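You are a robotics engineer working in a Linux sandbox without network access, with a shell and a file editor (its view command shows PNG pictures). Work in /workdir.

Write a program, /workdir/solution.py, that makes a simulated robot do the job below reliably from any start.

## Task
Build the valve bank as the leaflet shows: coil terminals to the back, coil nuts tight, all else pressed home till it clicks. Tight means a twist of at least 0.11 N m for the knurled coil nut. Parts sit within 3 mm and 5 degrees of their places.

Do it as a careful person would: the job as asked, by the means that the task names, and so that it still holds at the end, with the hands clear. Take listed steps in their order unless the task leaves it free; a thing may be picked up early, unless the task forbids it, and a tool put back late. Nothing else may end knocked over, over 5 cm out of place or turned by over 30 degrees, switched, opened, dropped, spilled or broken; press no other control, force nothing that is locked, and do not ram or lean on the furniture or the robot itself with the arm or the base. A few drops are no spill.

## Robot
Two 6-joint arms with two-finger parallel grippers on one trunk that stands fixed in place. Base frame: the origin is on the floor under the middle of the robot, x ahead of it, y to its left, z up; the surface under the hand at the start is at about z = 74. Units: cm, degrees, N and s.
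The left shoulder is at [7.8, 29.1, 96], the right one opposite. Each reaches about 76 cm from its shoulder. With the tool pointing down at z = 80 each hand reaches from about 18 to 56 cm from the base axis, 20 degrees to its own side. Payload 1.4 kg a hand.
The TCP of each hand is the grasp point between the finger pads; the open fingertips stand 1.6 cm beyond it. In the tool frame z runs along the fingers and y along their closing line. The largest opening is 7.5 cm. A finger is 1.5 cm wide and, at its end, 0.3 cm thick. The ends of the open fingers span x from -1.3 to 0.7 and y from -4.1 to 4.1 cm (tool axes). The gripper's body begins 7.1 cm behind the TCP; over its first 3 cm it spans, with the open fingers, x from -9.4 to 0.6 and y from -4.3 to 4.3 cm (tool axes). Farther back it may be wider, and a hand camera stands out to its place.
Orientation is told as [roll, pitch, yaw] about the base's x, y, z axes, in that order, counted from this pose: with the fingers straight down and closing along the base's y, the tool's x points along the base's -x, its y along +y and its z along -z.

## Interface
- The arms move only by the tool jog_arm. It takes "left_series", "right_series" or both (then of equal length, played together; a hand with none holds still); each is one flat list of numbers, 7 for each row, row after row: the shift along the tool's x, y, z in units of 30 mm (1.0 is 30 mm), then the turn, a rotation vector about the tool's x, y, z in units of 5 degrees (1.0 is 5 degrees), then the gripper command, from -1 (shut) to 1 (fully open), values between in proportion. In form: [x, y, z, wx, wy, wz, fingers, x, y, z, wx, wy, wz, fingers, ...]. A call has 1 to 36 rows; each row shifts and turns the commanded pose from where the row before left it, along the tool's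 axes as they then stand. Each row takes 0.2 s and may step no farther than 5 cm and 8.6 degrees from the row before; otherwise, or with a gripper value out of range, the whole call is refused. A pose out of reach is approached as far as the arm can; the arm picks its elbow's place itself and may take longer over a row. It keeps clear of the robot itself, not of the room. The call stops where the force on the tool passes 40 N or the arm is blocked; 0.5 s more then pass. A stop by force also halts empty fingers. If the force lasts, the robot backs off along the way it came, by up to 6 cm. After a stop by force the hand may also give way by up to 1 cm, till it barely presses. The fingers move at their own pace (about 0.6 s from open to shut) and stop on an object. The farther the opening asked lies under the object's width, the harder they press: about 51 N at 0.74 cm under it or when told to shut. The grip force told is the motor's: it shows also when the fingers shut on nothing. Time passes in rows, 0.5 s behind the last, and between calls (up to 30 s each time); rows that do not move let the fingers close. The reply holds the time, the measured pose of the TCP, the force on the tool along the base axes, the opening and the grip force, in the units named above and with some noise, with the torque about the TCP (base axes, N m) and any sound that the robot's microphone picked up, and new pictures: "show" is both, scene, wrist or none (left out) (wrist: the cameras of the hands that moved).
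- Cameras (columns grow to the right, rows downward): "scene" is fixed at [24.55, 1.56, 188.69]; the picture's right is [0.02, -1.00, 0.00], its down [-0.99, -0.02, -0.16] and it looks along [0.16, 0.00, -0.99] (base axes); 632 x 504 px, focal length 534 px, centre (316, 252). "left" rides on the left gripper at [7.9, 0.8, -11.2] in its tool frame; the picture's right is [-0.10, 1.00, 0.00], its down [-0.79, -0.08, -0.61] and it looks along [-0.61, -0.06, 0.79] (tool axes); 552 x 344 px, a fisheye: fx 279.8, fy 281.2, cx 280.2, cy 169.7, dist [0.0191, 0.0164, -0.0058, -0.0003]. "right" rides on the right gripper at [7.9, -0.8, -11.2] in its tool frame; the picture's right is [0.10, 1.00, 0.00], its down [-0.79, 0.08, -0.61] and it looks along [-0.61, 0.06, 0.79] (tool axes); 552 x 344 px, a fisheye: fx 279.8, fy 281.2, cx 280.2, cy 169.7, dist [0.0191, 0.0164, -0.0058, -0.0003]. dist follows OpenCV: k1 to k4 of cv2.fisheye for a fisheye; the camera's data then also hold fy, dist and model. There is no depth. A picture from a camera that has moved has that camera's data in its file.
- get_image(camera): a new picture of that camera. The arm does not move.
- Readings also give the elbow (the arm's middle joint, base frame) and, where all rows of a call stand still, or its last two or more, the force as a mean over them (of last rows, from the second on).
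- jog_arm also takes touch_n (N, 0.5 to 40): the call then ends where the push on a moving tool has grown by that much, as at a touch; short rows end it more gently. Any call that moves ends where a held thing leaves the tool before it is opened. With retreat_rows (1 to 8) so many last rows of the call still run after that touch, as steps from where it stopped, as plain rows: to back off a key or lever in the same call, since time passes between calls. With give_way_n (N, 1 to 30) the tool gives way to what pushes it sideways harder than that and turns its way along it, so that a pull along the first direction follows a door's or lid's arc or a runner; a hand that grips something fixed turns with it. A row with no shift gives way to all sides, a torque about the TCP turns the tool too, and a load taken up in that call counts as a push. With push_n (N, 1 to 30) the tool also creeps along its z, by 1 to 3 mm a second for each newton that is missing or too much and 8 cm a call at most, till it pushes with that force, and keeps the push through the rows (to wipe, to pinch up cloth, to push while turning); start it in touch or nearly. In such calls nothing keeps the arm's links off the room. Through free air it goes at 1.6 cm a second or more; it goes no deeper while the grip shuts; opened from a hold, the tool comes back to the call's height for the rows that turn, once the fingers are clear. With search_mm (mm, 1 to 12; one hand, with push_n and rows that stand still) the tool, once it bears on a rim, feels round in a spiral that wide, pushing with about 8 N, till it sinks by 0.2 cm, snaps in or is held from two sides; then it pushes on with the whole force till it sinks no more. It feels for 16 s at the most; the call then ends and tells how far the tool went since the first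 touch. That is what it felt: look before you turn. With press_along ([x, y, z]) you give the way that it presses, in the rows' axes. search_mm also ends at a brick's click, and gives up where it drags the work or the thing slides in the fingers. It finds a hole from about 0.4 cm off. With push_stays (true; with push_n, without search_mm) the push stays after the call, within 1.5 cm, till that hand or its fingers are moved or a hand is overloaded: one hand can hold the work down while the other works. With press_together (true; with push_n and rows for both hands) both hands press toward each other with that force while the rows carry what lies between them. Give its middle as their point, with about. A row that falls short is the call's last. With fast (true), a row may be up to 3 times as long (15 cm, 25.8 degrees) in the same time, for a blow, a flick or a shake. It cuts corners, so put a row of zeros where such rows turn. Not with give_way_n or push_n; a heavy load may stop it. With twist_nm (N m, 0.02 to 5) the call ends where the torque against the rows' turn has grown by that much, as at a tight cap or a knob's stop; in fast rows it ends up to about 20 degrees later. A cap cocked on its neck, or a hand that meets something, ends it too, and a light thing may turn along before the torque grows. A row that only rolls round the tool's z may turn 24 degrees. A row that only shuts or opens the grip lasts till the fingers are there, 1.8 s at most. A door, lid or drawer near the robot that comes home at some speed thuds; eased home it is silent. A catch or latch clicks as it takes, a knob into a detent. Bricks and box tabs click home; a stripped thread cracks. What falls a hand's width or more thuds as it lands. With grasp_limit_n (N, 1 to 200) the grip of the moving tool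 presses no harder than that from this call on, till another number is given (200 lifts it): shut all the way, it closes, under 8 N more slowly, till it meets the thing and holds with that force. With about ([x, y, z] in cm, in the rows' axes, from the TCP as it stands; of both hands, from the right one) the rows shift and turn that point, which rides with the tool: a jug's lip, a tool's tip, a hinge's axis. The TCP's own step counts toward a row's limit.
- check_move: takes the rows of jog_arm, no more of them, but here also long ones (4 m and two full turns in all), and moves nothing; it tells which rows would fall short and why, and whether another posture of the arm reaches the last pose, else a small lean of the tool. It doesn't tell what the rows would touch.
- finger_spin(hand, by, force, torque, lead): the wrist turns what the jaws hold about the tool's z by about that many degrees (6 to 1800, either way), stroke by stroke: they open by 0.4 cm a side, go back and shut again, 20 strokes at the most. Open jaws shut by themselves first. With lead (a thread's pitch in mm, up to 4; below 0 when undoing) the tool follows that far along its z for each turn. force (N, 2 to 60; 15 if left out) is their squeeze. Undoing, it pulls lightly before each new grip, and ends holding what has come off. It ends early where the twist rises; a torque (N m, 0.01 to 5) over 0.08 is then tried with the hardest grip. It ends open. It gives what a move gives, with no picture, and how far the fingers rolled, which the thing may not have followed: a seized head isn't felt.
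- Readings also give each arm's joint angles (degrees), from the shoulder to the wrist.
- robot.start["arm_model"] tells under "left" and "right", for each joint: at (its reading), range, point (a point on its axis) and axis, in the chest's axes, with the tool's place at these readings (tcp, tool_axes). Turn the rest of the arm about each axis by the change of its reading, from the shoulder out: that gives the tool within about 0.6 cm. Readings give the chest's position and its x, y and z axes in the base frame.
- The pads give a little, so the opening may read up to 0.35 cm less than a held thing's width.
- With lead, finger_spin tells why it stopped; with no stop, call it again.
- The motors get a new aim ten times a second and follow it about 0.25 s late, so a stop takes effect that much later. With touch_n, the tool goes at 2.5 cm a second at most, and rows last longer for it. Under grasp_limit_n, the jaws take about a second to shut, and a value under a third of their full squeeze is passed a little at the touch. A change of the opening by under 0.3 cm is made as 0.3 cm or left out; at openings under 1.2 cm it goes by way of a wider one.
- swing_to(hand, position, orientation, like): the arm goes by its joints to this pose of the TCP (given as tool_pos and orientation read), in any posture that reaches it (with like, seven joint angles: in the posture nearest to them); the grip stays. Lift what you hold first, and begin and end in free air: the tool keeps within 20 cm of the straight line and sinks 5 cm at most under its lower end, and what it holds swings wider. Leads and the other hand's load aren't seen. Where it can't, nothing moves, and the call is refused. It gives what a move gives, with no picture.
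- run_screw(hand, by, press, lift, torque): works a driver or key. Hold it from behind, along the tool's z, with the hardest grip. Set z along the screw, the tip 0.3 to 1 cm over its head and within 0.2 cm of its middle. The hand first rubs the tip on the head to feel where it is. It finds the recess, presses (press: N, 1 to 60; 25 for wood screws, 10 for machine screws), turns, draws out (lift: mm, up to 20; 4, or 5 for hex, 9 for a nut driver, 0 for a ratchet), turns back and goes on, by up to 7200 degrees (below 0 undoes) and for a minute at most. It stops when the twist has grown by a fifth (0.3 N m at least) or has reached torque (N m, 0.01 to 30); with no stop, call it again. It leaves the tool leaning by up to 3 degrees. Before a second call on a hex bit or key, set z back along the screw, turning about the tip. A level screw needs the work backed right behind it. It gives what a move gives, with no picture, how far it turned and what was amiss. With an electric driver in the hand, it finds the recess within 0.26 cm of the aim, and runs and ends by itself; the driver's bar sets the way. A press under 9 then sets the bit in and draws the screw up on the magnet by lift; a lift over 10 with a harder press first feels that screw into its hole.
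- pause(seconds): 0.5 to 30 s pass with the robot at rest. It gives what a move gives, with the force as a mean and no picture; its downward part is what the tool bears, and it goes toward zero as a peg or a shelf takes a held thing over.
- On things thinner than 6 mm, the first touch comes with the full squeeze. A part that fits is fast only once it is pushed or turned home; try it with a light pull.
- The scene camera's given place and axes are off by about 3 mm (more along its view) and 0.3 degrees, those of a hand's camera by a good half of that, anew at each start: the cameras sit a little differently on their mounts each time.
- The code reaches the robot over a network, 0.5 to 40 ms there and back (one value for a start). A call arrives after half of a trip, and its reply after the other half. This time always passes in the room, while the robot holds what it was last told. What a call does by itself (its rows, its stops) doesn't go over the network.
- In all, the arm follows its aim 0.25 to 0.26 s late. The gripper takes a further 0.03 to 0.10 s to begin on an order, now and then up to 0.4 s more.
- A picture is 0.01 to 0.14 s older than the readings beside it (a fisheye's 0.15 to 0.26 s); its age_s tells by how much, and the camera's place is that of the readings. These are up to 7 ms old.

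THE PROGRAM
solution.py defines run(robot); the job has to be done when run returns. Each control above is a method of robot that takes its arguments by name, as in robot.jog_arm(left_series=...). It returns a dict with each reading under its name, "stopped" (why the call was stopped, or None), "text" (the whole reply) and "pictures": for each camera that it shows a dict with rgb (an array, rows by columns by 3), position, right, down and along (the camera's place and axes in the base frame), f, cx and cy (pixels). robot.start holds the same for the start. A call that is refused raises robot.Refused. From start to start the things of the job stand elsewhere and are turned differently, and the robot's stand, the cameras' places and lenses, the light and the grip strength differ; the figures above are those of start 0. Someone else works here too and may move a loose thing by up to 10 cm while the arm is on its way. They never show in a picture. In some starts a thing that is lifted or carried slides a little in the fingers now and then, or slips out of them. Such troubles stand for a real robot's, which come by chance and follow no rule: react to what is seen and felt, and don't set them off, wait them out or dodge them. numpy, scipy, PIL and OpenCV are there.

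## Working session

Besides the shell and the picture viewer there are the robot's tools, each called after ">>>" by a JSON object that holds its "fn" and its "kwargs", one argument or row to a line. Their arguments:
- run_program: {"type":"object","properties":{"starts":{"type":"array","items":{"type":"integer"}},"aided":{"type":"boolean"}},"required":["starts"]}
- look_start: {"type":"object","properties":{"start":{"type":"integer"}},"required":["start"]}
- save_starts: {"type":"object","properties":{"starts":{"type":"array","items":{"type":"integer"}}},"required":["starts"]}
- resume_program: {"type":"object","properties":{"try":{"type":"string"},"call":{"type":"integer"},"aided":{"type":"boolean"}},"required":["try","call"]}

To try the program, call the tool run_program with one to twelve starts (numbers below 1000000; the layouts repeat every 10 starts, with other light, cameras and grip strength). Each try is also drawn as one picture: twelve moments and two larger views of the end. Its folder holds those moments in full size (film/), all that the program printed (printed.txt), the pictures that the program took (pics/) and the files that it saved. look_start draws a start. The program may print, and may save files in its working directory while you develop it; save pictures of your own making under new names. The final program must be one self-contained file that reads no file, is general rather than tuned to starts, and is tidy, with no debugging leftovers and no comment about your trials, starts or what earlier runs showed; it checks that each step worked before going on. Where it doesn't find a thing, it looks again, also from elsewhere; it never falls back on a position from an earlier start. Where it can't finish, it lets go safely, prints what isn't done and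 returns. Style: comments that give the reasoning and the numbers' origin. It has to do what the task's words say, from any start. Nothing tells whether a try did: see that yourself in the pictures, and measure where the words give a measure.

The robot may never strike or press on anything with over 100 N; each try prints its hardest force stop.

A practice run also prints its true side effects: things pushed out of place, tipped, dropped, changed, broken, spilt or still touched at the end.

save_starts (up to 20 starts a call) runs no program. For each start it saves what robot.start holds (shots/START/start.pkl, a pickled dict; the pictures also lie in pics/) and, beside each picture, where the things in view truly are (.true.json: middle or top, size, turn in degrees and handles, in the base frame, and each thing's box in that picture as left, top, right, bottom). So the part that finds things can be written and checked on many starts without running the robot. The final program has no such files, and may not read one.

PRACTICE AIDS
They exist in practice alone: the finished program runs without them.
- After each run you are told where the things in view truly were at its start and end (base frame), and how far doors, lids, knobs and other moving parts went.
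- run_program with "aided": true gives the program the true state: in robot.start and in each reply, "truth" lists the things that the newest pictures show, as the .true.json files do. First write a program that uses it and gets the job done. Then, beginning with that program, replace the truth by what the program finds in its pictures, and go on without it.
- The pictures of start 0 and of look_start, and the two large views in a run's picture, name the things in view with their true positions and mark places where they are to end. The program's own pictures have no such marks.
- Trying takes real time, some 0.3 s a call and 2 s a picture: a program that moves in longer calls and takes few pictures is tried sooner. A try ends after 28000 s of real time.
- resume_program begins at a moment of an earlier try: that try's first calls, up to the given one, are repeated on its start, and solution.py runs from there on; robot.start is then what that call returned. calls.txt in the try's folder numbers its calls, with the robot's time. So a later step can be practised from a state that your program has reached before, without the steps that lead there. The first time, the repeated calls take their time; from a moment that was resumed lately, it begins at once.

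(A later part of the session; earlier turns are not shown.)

```bash
cd /workdir; cat src/c_see.py
```

```text
# ---------------------------------------------------------------- pictures

class Picture:
    """A picture and its camera (pinhole or fisheye)."""

    def __init__(self, data, camera=None):
        self.rgb = data["rgb"]
        axes = Rotation.from_matrix(np.column_stack([data["right"], data["down"], data["along"]]))
        self.pose = pose(axes.as_matrix(), data["position"]) if camera is None else camera
        self.focal = np.array([data["f"], data.get("fy", data["f"])])
        self.centre = np.array([data["cx"], data["cy"]]) - 0.5
        self.bend = np.array(data["dist"]) if data.get("model") == "fisheye" else None
        self.blurred = {}

    def stretch(self, angle):
        return 1 + angle ** 2 * np.polyval(self.bend[::-1], angle ** 2)

    def pixels(self, points):
        """Pixels of points in the camera's frame."""
        if self.bend is None:
            return points[..., :2] / points[..., 2:] * self.focal + self.centre
        angle = np.arctan2(norm(points[..., :2]), points[..., 2])[..., None]
        return unit(points[..., :2]) * angle * self.stretch(angle) * self.focal + self.centre

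    def project(self, points):
        return self.pixels(carry(inverse(self.pose), points))

    def rays(self, pixels):
        """Directions of pixels in the camera's frame."""
        flat = (np.asarray(pixels, float) - self.centre) / self.focal
        if self.bend is None:
            return unit(np.concatenate([flat, np.ones_like(flat[..., :1])], axis=-1))
        angle = radius = norm(flat)[..., None]
        for _ in range(4):
            angle = radius / self.stretch(angle)
        return np.concatenate([unit(flat) * np.sin(angle), np.cos(angle)], axis=-1)

    def on_level(self, pixels, z):
        way = self.rays(pixels) @ self.pose[:3, :3].T
        return self.pose[:3, 3] + way * (z - self.pose[2, 3]) / way[..., 2:]

    def smooth(self, sigma):
        if sigma not in self.blurred:
            self.blurred[sigma] = cv2.GaussianBlur(self.rgb.astype(np.float32), (0, 0), sigma)
        return self.blurred[sigma]


def sample(image, pixels):
    """Interpolated values of an image at an array of pixels."""
    flat = pixels.reshape(-1, 2).astype(np.float32)
    grid = np.resize(flat, (len(flat) // 512 + 1, 512, 2))
    out = cv2.remap(image, grid[..., 0], grid[..., 1], cv2.INTER_LINEAR, borderMode=cv2.BORDER_REPLICATE)
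    return out.reshape((-1,) + image.shape[2:])[:len(flat)].reshape(pixels.shape[:-1] + image.shape[2:])



class Edges:
    """The visible edges of some things in a picture: points, pixels, normals and expected changes of colour."""

    def __init__(self, picture, things, others, spacing):
        eye, points, ways = picture.pose[:3, 3], [], []
        for solid, place in things:
            local = carry(inverse(place), eye)
            p, w = solid.outline(local, spacing * norm(solid.points - local).min() / picture.focal[0])
            points.append(carry(place, p))
            ways.append(w @ place[:3, :3].T)
        points, ways, scene = np.vstack(points), np.vstack(ways), things + others
        pixels = picture.project(points)
        keep = ((pixels > 4) & (pixels < np.array(picture.rgb.shape[1::-1]) - 5)).all(axis=1)
        keep[keep] = trace(scene, eye, unit(points[keep] - eye))[0] > norm(points[keep] - eye) - 0.06
        points, pixels = points[keep], pixels[keep]
        normals = unit((picture.project(points + 0.01 * ways[keep]) - pixels)[:, ::-1] * [-1, 1])
        (far_a, a, face_a), (far_b, b, face_b), (_, before, _), (_, beyond, _) = [
            trace(scene, eye, picture.rays(pixels + k * normals) @ picture.pose[:3, :3].T) for k in (-1.3, 1.3, -4, 4)]
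        change = COLOUR[b] - COLOUR[a]
        # Steel mirrors its surroundings and may look lighter or darker than what lies beside it.
        sure = (norm(change) > 0.45) & (((a != PAINT["steel"]) & (b != PAINT["steel"])) | (norm(change) > 1.7))
        crease = (face_a != face_b) | (np.abs(np.minimum(far_a, 999) - np.minimum(far_b, 999)) > 0.5)
        # An edge right beside something nearer, or a faint one beside a bold one, would be taken for that.
        keep = np.abs(np.minimum(far_a, far_b) - norm(points - eye)) < 0.7
        keep &= sure | (((a != b) | crease) & (before == a) & (beyond == b))
        self.points, self.pixels, self.normals = points[keep], pixels[keep], normals[keep]
        self.sure, self.change = sure[keep], unit(change[keep])

    def response(self, steps):
        """How well colour steps (edges by places by RGB) match what each edge should show."""
        return np.where(self.sure[:, None], np.einsum("esc,ec->es", steps, self.change), 0.7 * norm(steps))

    def measure(self, picture, reach):
        """Pixels along each normal to the best matching edge within reach, and its strength from 0 to 1."""
        along = np.arange(-reach - 1, reach + 1.01, 0.5)
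        lines = self.pixels[:, None] + along[:, None] * self.normals[:, None]
        aside = (self.normals[:, ::-1] * [-1, 1])[:, None]
        values = sum(sample(picture.smooth(0.6), lines + k * aside) for k in (-1, 0, 1)) / 3
        r = self.response((values[:, 4:] - values[:, :-4]) / (values.mean(axis=1, keepdims=True) + 25))
        peaks = (r[:, 1:-1] >= r[:, :-2]) & (r[:, 1:-1] > r[:, 2:])
        merit = peaks * np.sqrt(np.maximum(r[:, 1:-1], 0)) * np.exp(-0.75 * (along[3:-3] / reach) ** 2)
        best, edge = merit.argmax(axis=1) + 1, np.arange(len(r))
        before, top, after = r[edge, best - 1], r[edge, best], r[edge, best + 1]
        offsets = along[best + 2] + 0.25 * (before - after) / np.minimum(before - 2 * top + after, -1e-6)
        strength = np.clip((top - 0.04) / 0.25, 0, 1) * (merit.max(axis=1) > 0)
        return np.where(strength > 0, offsets, 0), strength

    def vote(self, picture, reach):
        """As measure, but for the shift and turn of the whole outline that matches best."""
        logs = np.log(picture.smooth(1.5) + 25)
        slopes = [cv2.Sobel(logs, -1, 1, 0) / 8, cv2.Sobel(logs, -1, 0, 1) / 8]
        grid = np.arange(-reach, reach + 0.1, 2.0)
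        shifts = np.stack(np.meshgrid(grid, grid), axis=-1).reshape(-1, 2)
        swirl = (self.pixels - self.pixels.mean(axis=0))[:, ::-1] * [-1, 1]
        best, turns = (-np.inf, None), int(0.07 * norm(swirl).mean() * min(1, reach / 30) / 3)
        for k in range(-turns, turns + 1):
            moves = shifts + (swirl * 3 * k / norm(swirl).mean())[:, None]
            steps = sum(sample(slopes[a], self.pixels[:, None] + moves) * self.normals[:, a, None, None] for a in (0, 1))
            votes = np.clip(self.response(steps), -0.1, 0.12) * np.where(self.sure, 1, 0.5)[:, None]
            score = votes.mean(axis=0) * (1 - 0.15 * (norm(shifts) / reach) ** 2)
            if score.max() > best[0]:
                best = score.max(), moves[:, score.argmax()]
        return (best[1] * self.normals).sum(axis=1), np.ones(len(self.pixels))


def spread(*sigmas, axes=np.eye(3)):
    """Covariance of a pose that is known to so many cm and degrees along the given axes."""
    frame = np.kron(np.eye(2), axes[:3, :3])
    return frame @ np.diag(np.square(sigmas)) @ frame.T


class Fit:
    """Moves a rigid group of things about a centre until its edges match a picture.

    doubt is the covariance of that motion; reach is how many pixels off the first guess may be.
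    Gives the motion, the weight of what was seen, and the share of the edges that matched.
    """

    def __init__(self, picture, things, others, centre, doubt, reach=10, spacing=4, guess=(0, 0, 0)):
        def motion(s):
            return moved(shift(centre), s) @ shift(-centre)

        step, prior, fine = np.r_[guess, 0.0, 0, 0], np.linalg.inv(doubt), [4, 2.5, 2]
        self.motion, self.weight, self.share, self.count = motion(step), np.zeros((6, 6)), 0.0, 0
        for stage, width in enumerate(([reach, 7] if reach > 20 else [reach] if reach > 4 else []) + fine):
            voting = stage == 0 and reach > 4
            edges = Edges(picture, [(s, self.motion @ p) for s, p in things], others, spacing * (1 + voting * reach / 30))
            if len(edges.points) < 10:
                return
            offsets, strength = (edges.vote if voting else edges.measure)(picture, width)
            points, goal = carry(inverse(self.motion), edges.points), edges.pixels + offsets[:, None] * edges.normals
            for k in range(5):
                misses = np.array([((picture.project(carry(motion(step + d), points)) - goal) * edges.normals).sum(axis=1)
                                   for d in np.vstack([np.zeros(6), 1e-3 * np.eye(6)])])
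                miss, slope = misses[0], (misses[1:] - misses[0]).T / 1e-3
                # Neighbouring points err alike, so each counts as if it were good to 1.5 px only.
                trust = strength / 2.25 / (1 + (miss / (99 if voting else max(0.6, width / 2 * 0.7 ** k))) ** 2) ** 2
                self.weight = slope.T @ (slope * trust[:, None])
                damping = np.diag([4, 4, 4, 1, 1, 1.0]) * voting
                step = step - np.linalg.solve(self.weight + prior + damping, slope.T @ (trust * miss) + prior @ step)
            self.motion = motion(step)
        self.step, self.edges, self.matched = step, edges, strength * (np.abs(miss) < 1)
        self.share, self.count = self.matched.mean(), len(miss)


def lattice(centre, half, pitch):
    """Level grid of points, rows along x, reaching at least half cm each way."""
    steps = np.arange(-int(half / pitch), int(half / pitch) + 1) * pitch
    return np.stack(np.meshgrid(steps, steps, [0.0], indexing="ij"), axis=-1)[:, :, 0] + centre


def tone(logs):
    """Brightness, and two colour differences that shade hardly changes."""
    return logs.mean(axis=-1), np.stack([logs[..., 0] - logs[..., 1], logs[..., 2] - logs[..., 1]], axis=-1)


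class Finder:
    """Finds things that rest on the bench by the colours that a picture shows against the known ones."""

    def __init__(self, picture, known, bench):
        self.picture, self.known, self.bench, self.eye = picture, known, bench, picture.pose[:3, 3]
        # The bare bench serves as the grey card for this picture's exposure and colour cast.
        spots = picture.on_level(lattice([picture.centre[0], picture.centre[1], 0], 310, 10)[..., :2], TABLE).reshape(-1, 3)
        spots = spots[self.in_view(spots) & bench(spots)]
        spots = spots[np.isinf(trace(known, self.eye, unit(spots - self.eye))[0])]
        seen = sample(picture.smooth(1.0), picture.project(spots)) if len(spots) > 20 else [PAINTS["bench"][:3]]
        self.gain = np.float32(PAINTS["bench"][:3] / np.median(seen, axis=0))

    def in_view(self, points):
        pixels = self.picture.project(points)
        return ((pixels > 1) & (pixels < np.array(self.picture.rgb.shape[1::-1]) - 2)).all(axis=-1)

    def evidence(self, points, top):
        """Log odds, for each paint, that a point shows it rather than what is known to lie there."""
        seen = sample(self.picture.smooth(0.5), self.picture.project(points))
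        light, hue = tone(np.log(seen * self.gain + 25))
        hue *= np.clip((235 - seen.min(axis=-1, keepdims=True)) / 20, 0, 1)          # burnt-out pixels have no hue
        likely = []
        for (*_, gloss), mean_light, mean_hue in zip(PAINTS.values(), *tone(COLOUR)):
            # Shade and sheen wash a colour out, but hardly shift it sideways.
            way, grain = unit(mean_hue + 1e-4), 0.01 + 2.5 / np.exp(mean_light)
            along, across = np.hypot(grain, 0.26 * norm(mean_hue)), np.hypot(grain, 0.08 * norm(mean_hue))
            off = hue - mean_hue * np.clip(1 - 1.4 * (light - mean_light), 0.5, 1.05)[..., None]
            far = ((light - mean_light) / gloss) ** 2 + (off @ way / along) ** 2 + (off @ (way[::-1] * [1, -1]) / across) ** 2
            likely.append((1 + far / 6) ** -4.5 / (gloss * along * across) + 2.0)
        likely, rays = np.array(likely, np.float32), unit(points - self.eye)
        far, paint, _ = [a.reshape(light.shape) for a in trace(self.known, self.eye, rays.reshape(-1, 3))]
        # What is known may be a little off its place, or in shade.
        near = ndimage.maximum_filter(paint == np.arange(len(PAINTS))[:, None, None], (1, 3, 3))
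        likely[0] = behind = np.maximum((likely * near).max(axis=0), 0.1 * likely.max(axis=0) * np.isfinite(far))
        odds = np.clip(np.log(likely / (0.9 * behind + 0.1 * likely[1:].mean(axis=0))), -3, 4)
        # A nut hardly differs from the bench but for its hole, which is darker than all of the ring round it.
        pitch = norm(points[0, 1] - points[0, 0])
        ring = np.abs(norm(lattice(0, 0.7 + pitch, pitch)) - 0.68) < pitch / 2
        dip = np.clip(ndimage.minimum_filter(light, footprint=ring) - light - 0.05, 0, 0.5)
        odds[PAINT["hole"]] += 30 * dip * ~near[[PAINT["hole"], PAINT["black"], PAINT["grey"]]].any(axis=0)
        hidden = np.isfinite(far) & (self.eye[2] + np.minimum(far, 999) * rays[..., 2] > top) | near[PAINT["paper"]]
        foot = self.eye + rays * ((TABLE - self.eye[2]) / rays[..., 2:])
        return odds * (self.in_view(points) & ~hidden & self.bench(foot))

    def search(self, kind, around, reach, rests=None, yaws=None, level=TABLE):
        """The best pose within reach of a spot, with its score (log odds times cm²) and that score per cm²."""
        solid, best = kind.solid, (-np.inf, 0.0, None)
        pitch = min(solid.radius ** 0.7 / 7.5, 0.5)
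        for k in range(len(kind.rests)) if rests is None else rests:
            rest = kind.rests[k]
            height = carry(rest, solid.points)[:, 2].max()
            centre = np.array([around[0], around[1], level + height / 2])
            tries = np.arange(0, 360, 7.5 if solid.radius > 2.5 else 15) if yaws is None else yaws
            poses = shift(around[0], around[1], level) @ spin(EZ, np.array(tries[:1] if kind.round and abs(rest[2, 2]) > 0.99 else tries, float)) @ rest
            tips = carry(poses, solid.points[::7]) - self.eye
            half = min(np.abs(self.eye + tips * (centre[2] - self.eye[2]) / tips[..., 2:] - centre).max() + 3 * pitch, 3 * solid.radius)
            rays = unit(lattice(centre, half, pitch) - self.eye)
            size, back = len(rays), inverse(poses)
            far, paints, _ = solid.cast(np.repeat(carry(back, self.eye[None])[:, 0], size ** 2, axis=0),
                                        (rays.reshape(-1, 3) @ poses[:, :3, :3]).reshape(-1, 3))
            inside, paints = np.isfinite(far).reshape(-1, size, size), paints.reshape(-1, size, size)
            paints = np.where(inside, paints, np.where(ndimage.maximum_filter(inside, (1, 5, 5)), 0, -1))
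            used = np.unique(paints[paints >= 0])
            odds = self.evidence(lattice(centre, half + reach, pitch), level + 0.8 * height)[used]
            shape, count = (fft.next_fast_len(odds.shape[1]),) * 2, odds.shape[1] - size + 1
            masks = (paints[:, None] == used[:, None, None]).astype(np.float32)
            # Small features (a hole, a label, a tube) tell the most, so they count more than their area.
            masks *= np.where(used > 0, np.clip(inside.sum() / masks.sum(axis=(0, 2, 3)) / 3, 1, 2.5), 1)[:, None, None]
            scores = fft.irfft2((fft.rfft2(odds.astype(np.float32), shape) * fft.rfft2(masks, shape).conj()).sum(axis=1), shape)
            # An uncommon way of lying has to match clearly better than a common one.
            scores = scores[:, :count, :count] * pitch ** 2 * (1 if k < kind.usual else 0.7)
            yaw, i, j = np.unravel_index(scores.argmax(), scores.shape)
            if scores.max() > best[0]:
                offset = (np.array([i, j]) - (count - 1) / 2) * pitch
                best = scores.max(), scores.max() / max(inside[yaw].sum() * pitch ** 2, 1), shift(*offset, 0) @ poses[yaw]
        return best

    def identify(self, kind, around, reach, level):
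        """The pose of a part near a spot, or None. Colours tell where it is, but its outline which way up it lies."""
        found = [self.search(kind, around, reach, [k], level=level) for k in range(len(kind.rests))]
        best, top = (-1.0, None), max(score for score, _, _ in found)
        for score, match, place in sorted(found, key=lambda f: -f[0]):
            if match > 0.2 and score > 0.5 * top:
                slack = spread(0.3, 0.3, 0.4, 1, 1, 8)
                fit = Fit(self.picture, [(kind.solid, place)], self.known, carry(place, kind.solid.middle), slack, 7, 2.5)
                merit = fit.share * fit.count / (fit.count + 20) + 0.4 * score / top
                log('      rest',np.argmax(-kind.downs@place[2,:3]),score,match,fit.share,fit.count) #DEBUG
                best = (merit, place) if merit > best[0] else best
        return best[1]

    def seeds(self, kind, centre, reach):
        """The spots that are richest in a kind's most telling paint, best first."""
        points = lattice([centre[0], centre[1], TABLE + 1.2], reach, 0.3)
        odds = np.maximum(self.evidence(points, TABLE + 9)[PAINT[kind.paint]], 0)
        # Taking off the wider surroundings keeps patches of glare from ranking high.
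        rich = np.subtract(*[ndimage.gaussian_filter(odds, kind.solid.radius * k) for k in (1.2, 4)])
        peaks = np.argwhere((rich == ndimage.maximum_filter(rich, 5)) & (rich > 0.05))
        return [points[i, j] for i, j in sorted(peaks, key=lambda p: -rich[tuple(p)])]
```

```bash
cd /workdir; cat src/e_arm.py
```

```text
# ---------------------------------------------------------------- the arms
# Link lengths, from robot.start["arm_model"]: the shoulder is 2 cm off the first joint's axis,
# then come the upper arm, the cranked forearm, the wrist link and the TCP, 4.41 cm off the roll axis.
SHOULDER, UPPER, FORE, WRIST = 2.0, 26.4, np.array([24.5, 6.0]), 7.4
TCP = pose([[0, 0, 1], [0, 1, 0], [-1, 0, 0]], [16.63, 0, -4.41])
DOWN = pose(np.diag([-1.0, 1.0, -1.0]))             # the tool pose that reads [0, 0, 0]
JOINTS = [0, 1, 3, 4, 5, 6]                         # the third of the seven readings is a dummy
# Degrees by which each joint stops short of its aim (friction), and its droop, as the readings show them.
STICK = np.array([0.25, 1.35, 0.95, 0.75, 0.78, 0.82])
DROOP = np.array([0.0, 0.25, 0.2, 0.0, 0.0, 0.0])
# Share of that lag by which a link trails its own motor, as the hand camera shows it; of any more lag, FLEX.
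GIVE, FLEX = np.array([0.50, 0.06, 0.05, 0.18, 0.25, 0.52]), 0.08
# A pulse of one row starts to move a wrist joint at this many degrees, and moves it by this share of the rest.
PULSE_START, PULSE_GAIN = np.array([1.6, 1.25, 1.15]), np.array([0.68, 0.45, 0.45])
SPRING = np.array([80.0, 80, 80, 11, 10, 7])              # N m per radian that the aim leads, from the force readings
PARK = np.array([95.0, -5.0, 105.0, 75.0, 0.0, 0.0])   # pointing sideways, out of the scene camera's way


class Arm:
    """One arm: kinematics, moves that allow for friction, and a running estimate of its true pose.

    Joint angles are kept with the signs of the right arm and with the wrist's 90 degrees taken off.
    """

    def __init__(self, robot, side):
        self.robot, self.side = robot, side
        model, chest = robot.start["arm_model"][side], np.array(robot.start["chest position"])
        mirror = np.sign(model["axis"][0][2])
        self.signs = np.array([mirror, 1, 1, 1, -mirror, mirror])
        self.zero = np.array([0, 0, 0, 0, 90.0, 0])
        self.limits = np.sort((np.array(model["range"])[JOINTS].T - self.zero) * self.signs, axis=0)
        self.base = chest + [model["point"][0][0], model["point"][0][1], model["point"][1][2]]
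        self.outward = np.sign(self.base[1])
        self.grip, self.q, self.heard, self.halted = 1.0, None, "", ""
        self.fits = [] #DEBUG
        self.edges = np.array([-STICK, STICK]) - DROOP          # how far the aim must lead to move a joint either way
        self.pulses = np.array([PULSE_START, PULSE_START])
        # Unknowns of the true pose and their spread: 6 joint offsets, sag of three joints, GIVE's error,
        # the shoulder's place, the camera's mount, and a remainder that holds only near the last look.
        self.spread = np.r_[1.0, 1.0, 1.5, 2.0, 1.5, 3.0, [0.08, 0.15, 0.5], [0.15, 0.04, 0.04, 0.1, 0.15, 0.15],
                            [0.6] * 3, [0.15] * 3, [0.2] * 3, [0.12] * 3, [0.25] * 3]
        self.errors, self.doubt = np.zeros(len(self.spread)), np.diag(self.spread ** 2)
        self.note(robot.start)
        self.aim = self.q.copy()
        self.aim_pose = self.read.copy()
        self.mount = inverse(self.read) @ Picture(robot.start["pictures"][side]).pose

    def frames(self, q):
        """Poses of the six joints and of the TCP."""
        q = np.asarray(q, float)
        out = [shift(self.base) @ spin(EZ, q[..., 0])]
        for link, axis, angle in (((SHOULDER, 0, 0), EY, q[..., 1]), ((0, 0, UPPER), EY, q[..., 2] - 90),
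                                  ((FORE[0], 0, FORE[1]), EY, q[..., 3]), ((WRIST, 0, 0), EZ, q[..., 4]),
                                  ((0, 0, 0), EX, q[..., 5])):
            out.append(out[-1] @ pose(turn(np.multiply.outer(angle, axis)), link))
        return out + [out[-1] @ TCP]

    def forward(self, q):
        return self.frames(q)[-1]

    def jacobian(self, q):
        """cm and degrees at the TCP for each degree of each joint."""
        frames = np.array(self.frames(q))
        axes = frames[np.arange(6), :3, [2, 1, 1, 1, 2, 0]]
        return np.vstack([np.radians(np.cross(axes, frames[6, :3, 3] - frames[:6, :3, 3])).T, axes.T])

    def solve(self, tool):
        """Joint angles (elbow up) for TCP poses; NaN where the arm is too short."""
        hand = tool @ inverse(TCP)
        wrist = hand[..., :3, 3] - self.base
        q1 = np.degrees(np.arctan2(wrist[..., 1], wrist[..., 0]))
        r = turn(np.multiply.outer(-q1, EZ)) @ hand[..., :3, :3]
        pitch = np.arctan2(-r[..., 2, 0], r[..., 0, 0])
        q5 = np.degrees(np.arcsin(np.clip(r[..., 1, 0], -1, 1)))
        q6 = np.degrees(np.arctan2(-r[..., 1, 2], r[..., 1, 1]))
        out = norm(wrist[..., :2]) - SHOULDER - WRIST * np.cos(pitch)
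        up = wrist[..., 2] + WRIST * np.sin(pitch)
        fore, crank = norm(FORE), np.arctan2(FORE[0], FORE[1])
        cosine = (out ** 2 + up ** 2 - UPPER ** 2 - fore ** 2) / (2 * UPPER * fore)
        bend = np.arccos(np.where(np.abs(cosine) < 1, cosine, np.nan))
        q2 = np.degrees(np.arctan2(out, up) - np.arctan2(fore * np.sin(bend), UPPER + fore * np.cos(bend)))
        q3 = np.degrees(bend - crank) + 90
        return np.stack([q1, q2, q3, np.degrees(pitch) - q2 - q3 + 90, q5, q6], axis=-1)

    def room(self, q):
        """Degrees left to the nearest joint limit; the elbow's is where it is nearly straight."""
        low = np.maximum(self.limits[0], [-125, -30, 20, -88, -70, -118])
        high = np.minimum(self.limits[1], [125, 118, 150, 88, 70, 118])
        return np.nan_to_num(np.minimum(q - low, high - q), nan=-99).min(axis=-1)

    # -- the true pose

    def bias(self, q, errors):
        """What the links' angles have beyond the readings; the sag grows with each joint's lever."""
        reach = np.radians(np.cumsum(q[..., 1:4], axis=-1))
        lever = np.stack([9 * np.sin(reach[..., 0]) + 5 * np.sin(reach[..., 1]), 5 * np.sin(reach[..., 1]),
                          np.sin(reach[..., 2])], axis=-1)
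        out = np.broadcast_to(errors[:6], q.shape).copy()
        out[..., 1:4] += (errors[6:9] + [0.06, 0.1, 0.5]) * lever
        return out

    def true_pose(self, q, lag=0.0, errors=None):
        e = self.errors if errors is None else errors
        play = np.clip(lag, -1.4 * STICK, 1.4 * STICK)
        tool = self.forward(q + self.bias(q, e) + (GIVE + e[9:15]) * play + FLEX * (lag - play))
        return pose(turn(e[27:30]) @ tool[..., :3, :3], tool[..., :3, 3] + e[15:18] + e[24:27])

    def lens(self, errors=None):
        """The camera in the tool's frame."""
        return moved(self.mount, (self.errors if errors is None else errors)[18:24])

    @property
    def tool(self):
        return self.true_pose(self.q, self.q - self.aim)

    def joints_for(self, tool):
        """The readings at which the tool truly has this pose."""
        e = self.errors
        links = self.solve(pose(turn(-e[27:30]) @ tool[..., :3, :3], tool[..., :3, 3] - e[15:18] - e[24:27]))
        return links - self.bias(links - self.bias(links, e), e)

    def observe(self, picture, things, others, centre, slack, guess=(0, 0, 0), carried=False, least=0.35):
        """Fits things in a picture, and shares what is amiss between the arm's unknowns and their own slack.

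        This is a Kalman update. It gives the fit, whose motion then leads to the things' true poses, or None.
        """
        tool = self.tool

        def seen(e):
            now = self.true_pose(self.q, self.q - self.aim, e)
            motion = picture.pose @ inverse(now @ self.lens(e)) @ (now @ inverse(tool) if carried else np.eye(4))
            return gap(shift(centre), motion @ shift(centre))

        picture.pose = tool @ self.lens()
        slope = np.array([seen(self.errors + 1e-3 * d) for d in np.eye(len(self.errors))]).T / 1e-3
        doubt = slope @ self.doubt @ slope.T + slack
        reach = np.clip(2.5 * np.sqrt(np.trace(doubt[:3, :3])) * picture.focal[0] / norm(centre - picture.pose[:3, 3]), 5, 44)
        size = max(solid.radius for solid, _ in things)
        fit, ray = None, unit(centre - picture.pose[:3, 3])
        # Distance shows only as size, so a poor fit is tried again from nearer and from farther.
        for depth in (0, -0.9, 0.9):
            if fit is None or fit.share < 0.55:
                again = Fit(picture, things, others, centre, doubt, 7 if np.any(guess) else reach, np.clip(size, 2, 5), guess + depth * ray)
                fit = again if fit is None or again.share > fit.share + 0.08 else fit
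        log('      obs',len(things),round(size,1),'reach',round(reach),'share',round(fit.share,2),fit.count,getattr(fit,'step',None)); self.fits.append(fit) #DEBUG
        if fit.share < least or fit.count < 20:
            return None
        gain = self.doubt @ slope.T @ np.linalg.inv(doubt)
        self.errors = self.errors + gain @ fit.step
        self.doubt = self.doubt - gain @ (doubt - np.linalg.inv(np.linalg.inv(doubt) + fit.weight)) @ gain.T
        before, picture.pose = picture.pose, self.tool @ self.lens()
        fit.motion = picture.pose @ inverse(before) @ fit.motion
        return fit

    def note(self, reply):
        """Takes in a reply's readings."""
        self.reply, side = reply, self.side
        self.width = reply[side + "_grip_width"]
        self.heard += " ".join(line for line in reply["text"].splitlines() if line.startswith("heard"))
        if extra(reply) and self.q is not None: log('   !!',extra(reply)) #DEBUG
        rotation = Rotation.from_euler("xyz", reply[side + "_orientation"], degrees=True).as_matrix()
        self.read = pose(rotation, reply[side + "_tool_pos"]) @ DOWN
        q = (np.array(reply[side + "_joint angles"])[JOINTS] - self.zero) * self.signs
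        # The joints are told to 0.1 degree only; the pose, told to 0.1 mm, refines them.
        slope, trust = self.jacobian(q), np.diag([9.0, 9, 9, 1, 1, 1])
        q = q + np.linalg.solve(slope.T @ trust @ slope + np.eye(6), slope.T @ trust @ gap(self.forward(q), self.read))
        if self.q is not None:
            # The remainder fades over some 20 degrees of joint travel.
            keep = np.ones(len(self.errors))
            keep[24:] = np.exp(-norm(q - self.q) / 20)
            self.errors = self.errors * keep
            self.doubt = self.doubt * np.outer(keep, keep) + np.diag(self.spread ** 2 * (1 - keep ** 2))
        self.q = q

    # -- moving

    def send(self, aims, grip=None, rest=0, **options):
        """Plays joint aims as rows, then rest rows that stand still."""
        self.grip = self.grip if grip is None else grip
        rows, poses = [], [self.aim_pose]
        for tool in list(self.forward(np.array(aims))) if len(aims) else []:
            step = inverse(poses[-1]) @ tool
            rows.append(np.r_[step[:3, 3] / 3, turn_of(step) / 5, self.grip])
            poses.append(tool)
        rows += [np.r_[np.zeros(6), self.grip]] * rest
        poses += poses[-1:] * rest
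        for first in range(0, len(rows), 36):
            series = [round(float(v), 5) for row in rows[first:first + 36] for v in row]
            self.note(self.robot.jog_arm(**{self.side + "_series": series}, **options))
            text = self.reply["text"]
            self.halted = self.reply["stopped"] or ("short" if "commanded pose is now" in text or "out of reach" in text else "")
            if self.halted or "push_n" in options:
                return self.reset_aim()
            self.aim_pose = poses[min(first + 36, len(rows))]
            self.aim = self.solve(self.aim_pose)

    def reset_aim(self):
        """Sets the commanded pose anew, by a swing to where the tool already is.

        A stop or a push leaves that pose unknown, and over some hundred rows it drifts by millimetres.
        """
        aim = self.forward(self.slack())
        angles = Rotation.from_matrix((aim @ DOWN)[:3, :3]).as_euler("xyz", degrees=True)
        try:
            self.note(self.robot.swing_to(hand=self.side, position=aim[:3, 3].tolist(), orientation=angles.tolist(),
                                          like=self.reply[self.side + "_joint angles"]))
        except self.robot.Refused:
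            log('   REFUSED swing') #DEBUG
            aim = self.read if self.halted else self.aim_pose
        self.aim_pose, self.aim = aim, self.solve(aim)

    def follow(self, path, speed=4.0, push=0.0, **options):
        """Runs through joint postures, leading each joint by its friction. speed is in cm a row, push in N downward."""
        aims, q, lead = [], self.q, np.clip(self.aim - self.q, *self.edges)
        for goal in path:
            probe = self.forward(np.linspace(q, goal, 7))
            length = 6 * max(norm(np.diff(probe[:, :3, 3], axis=0)).max() / speed,
                             norm(turn_of(inverse(probe[:-1]) @ probe[1:])).max() / min(2 * speed, 7.0))
            count = max(1, int(np.ceil(length)))
            # A joint that hardly has to move is left as it is.
            lead = np.where(np.abs(goal - q) > 0.1, self.lead(goal - q), lead)
            aims += list(np.linspace(q, goal, count + 1)[1:] + lead + self.springs(goal, push, np.zeros(3)))
            q, way = goal, goal - q
        self.send(self.paced(aims), **options)
        if not self.halted and not push:
            # The lag scatters from move to move, so the rule follows it only slowly.
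            self.edges += 0.12 * (self.aim - self.q - self.edges) * np.array([way < -0.3, way > 0.3])
            self.edges = np.clip(self.edges, *np.array([[-2 * STICK, 0.3 * STICK], [-0.3 * STICK, 2 * STICK]]) - DROOP)

    def lead(self, way):
        return np.where(way > 0, self.edges[1], self.edges[0])

    def paced(self, aims):
        """The aims within the joints' ranges and split into steps that a row may take."""
        out = [self.aim]
        for aim in np.clip(aims, np.maximum(self.limits[0] + 0.5, [-180, -90, 16, -90, -90, -180]), self.limits[1] - 0.5):
            step = gap(*self.forward(np.array([out[-1], aim])))
            count = int(max(norm(step[:3]) / 4.7, norm(step[3:]) / 8.1)) + 1
            out += list(np.linspace(out[-1], aim, count + 1)[1:])
        return out[1:]

    def line(self, goal, step=1.0):
        """Joint postures along the straight line to a true TCP pose."""
        start = self.true_pose(self.q)
        way = gap(start, goal)
        count = int(max(norm(way[:3]) / step, norm(way[3:]) / (8 * step))) + 1
        path = self.joints_for(np.array([moved(start, way * k / count) for k in range(1, count + 1)]))
        if self.room(path).min() < -3:
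            raise Snag("out of reach")
        return path

    def slope_at(self, point, q=None):
        """As jacobian, for a point that rides with the tool."""
        q = self.q if q is None else q
        slope = self.jacobian(q)
        slope[:3] += np.radians(np.cross(slope[3:].T, self.true_pose(q)[:3, :3] @ point)).T
        return slope

    def springs(self, q, force, point):
        """The lag at which the motors push a point that rides with the tool down with so many N."""
        return np.degrees(-force * np.degrees(self.slope_at(point, q)[2]) / 100 / SPRING) if force else np.zeros(6)

    def slack(self):
        """The aim midway between the friction's edges, at which the aim's own scatter stirs no joint."""
        return self.q + self.edges.mean(axis=0)

    def over(self, goal, point, height):
        """The pose from which the shoulder alone swings a point of the tool down by height cm to the goal."""
        q = self.joints_for(goal)
        if self.room(q) < -3:
            raise Snag("out of reach")
        return self.true_pose(q + np.eye(6)[1] * height / self.slope_at(point, q)[2, 1])

    def raised(self, tool, height):
        """The pose straight above, as the shoulder and the wrist's pitch reach it while the elbow stays as it is."""
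        q = self.joints_for(tool)
        if self.room(q) < -3:
            raise Snag("out of reach")
        for _ in range(4):
            q[[1, 3]] += np.linalg.lstsq(self.jacobian(q)[:3, [1, 3]], height / 4 * EZ, rcond=None)[0]
        return self.true_pose(q)

    def poise(self, goal, point, height, level, within, twist):
        """Stops height cm (give or take level) above a goal, where the shoulder alone swings a point onto its place.

        The big joints stick and jump by millimetres, so the last of the miss is taken out with pulses of the wrist.
        twist is the turn about the vertical, in degrees, that does no harm. Tells whether the hand had to move.
        """
        over = self.over(goal, point, max(height, 0.5))
        trust, runs = np.diag(np.array([within, within, np.inf, 2.0, 2.0, twist]) ** -2.0), 0
        boost = 0.0
        for k in range(12):
            slope = self.slope_at(point)
            miss = gap(self.true_pose(self.q) @ shift(point), goal @ shift(point))
            high, arc = -miss[2] - height, slope[:, 1] / slope[2, 1]
            miss, wrist = miss - arc * miss[2], slope[:, 3:] - np.outer(arc, slope[2, 3:])
            log('      poise',high+height,miss,self.aim-self.q) #DEBUG
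            aside = norm(miss[:2]) > within * (1 + k // 4 / 3) or abs(miss[5]) > twist
            if runs < 3 and (abs(high) > 2.5 or norm(miss[:2]) > 0.8 or norm(miss[3:5]) > 3 + runs):
                runs += 1
                self.follow(self.line(over), 1.0, rest=3)
            elif high < -level or high > level and not aside:
                # Short swings tend to fall short by 1 to 3 mm.
                boost = np.clip(boost * (boost * high > 0) + 0.1 * np.sign(high), -0.5, 0.5)
                self.lower(high + boost, point)
                self.relax()
            elif aside:
                self.pulse(np.linalg.solve(wrist.T @ trust @ wrist + 0.3 * np.eye(3), wrist.T @ trust @ miss))
            else:
                break
            if self.halted:
                raise Snag("the arm was stopped")
        return k > 0

    def pulse(self, step):
        """Moves the wrist joints a little by a brief kick of their aims, and learns how hard a kick each needs."""
        step = np.clip(step, -1.3, 1.3) * (np.abs(step) > 0.06)
        way, before = ((step > 0).astype(int), np.arange(3)), self.q
        kick = np.sign(step) * self.pulses[way] + step / PULSE_GAIN
        self.send(self.paced([self.slack() + np.r_[0, 0, 0, kick], self.slack() + np.r_[0, 0, 0, step]]))
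        short = np.sign(step) * (step - (self.q - before)[3:])
        self.pulses[way] = np.clip(self.pulses[way] + 0.55 * short, 0.7, 3.2)
        log('      pulse',step,self.q-before,self.pulses.ravel()) #DEBUG

    def lower(self, depth, point):
        """Swings down by the shoulder alone; what the tool meets stops it softly, at about 3 N for each cm too many."""
        step = depth / -self.slope_at(point)[2, 1]
        aims = np.tile(self.slack(), (int(abs(depth) / 0.6) + 2, 1))
        aims[:, 1] = self.q[1] + self.lead(step)[1] + np.linspace(0, step, len(aims))
        b=self.q #DEBUG
        self.send(self.paced(aims), rest=1)
        log('      lower',depth,step,self.q-b,self.edges[:,1]) #DEBUG

    def relax(self):
        """Takes all push off, so that nothing jumps when the hand lets go; a loaded arm springs back in stages."""
        for _ in range(3):
            before = self.q
            self.send(self.paced([self.slack()]))
            if np.abs(self.q - before).max() < 0.3:
                break

    def pressing(self, force, point):
        """The aim that pushes a point that rides with the tool down with so many N."""
        lag = self.springs(self.q, force, point)
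        return self.q + lag + np.where(np.abs(lag) > 0.2, self.lead(lag), 0)

    def press(self, point, forces):
        """Pushes down harder step by step, till something clicks home or the arm can give no more."""
        for force in forces:
            if self.clicked() or self.width < 0.3 and self.thing:
                break
            if force <= 24:
                self.send(self.paced([self.pressing(force, point)]), rest=1)
            else:
                # Beyond some 25 N the arm counts itself as blocked, unless it is told to push.
                self.send([], rest=12, push_n=force, press_along=(-self.tool[2, :3]).tolist())
            log('      press',force,carry(self.tool,point),self.reply[self.side+'_ft_force'],self.width,self.heard,self.halted) #DEBUG
            if self.halted and self.thing:
                break

    def clicked(self):
        return "snap" in self.heard or "click" in self.heard

    def open(self, width):
        self.send([], grip=min(width / 3.75 - 1, 1.0), rest=3)

    def shut(self, force=200):
        self.send([], grip=-1.0, rest=3, grasp_limit_n=force)

    def look(self):
        """A picture at rest, with the best estimate of the camera's pose."""
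        self.reset_aim()
        self.send([], rest=1, show="wrist")
        pictures = self.reply["pictures"] or self.robot.get_image(camera=self.side)["pictures"]
        # Even at rest, the play in the joints lets the remainder drift a little from look to look.
        self.doubt[24:, 24:] += np.diag((0.15 * self.spread[24:]) ** 2)
        picture = Picture(pictures[self.side], self.tool @ self.lens())
        self.fits=[]; REC.append(dict(tag=TAG[0],t=self.reply['time'],side=self.side,held=getattr(self,'held',None),pic=small(pictures[self.side]),pose=picture.pose,tool=self.tool,q=self.q,aim=self.aim,width=self.width,truth=self.reply.get('truth'),fits=self.fits,errors=self.errors)); log('    look',len(REC)-1,TAG[0],self.reply['time']) #DEBUG
        return picture
```

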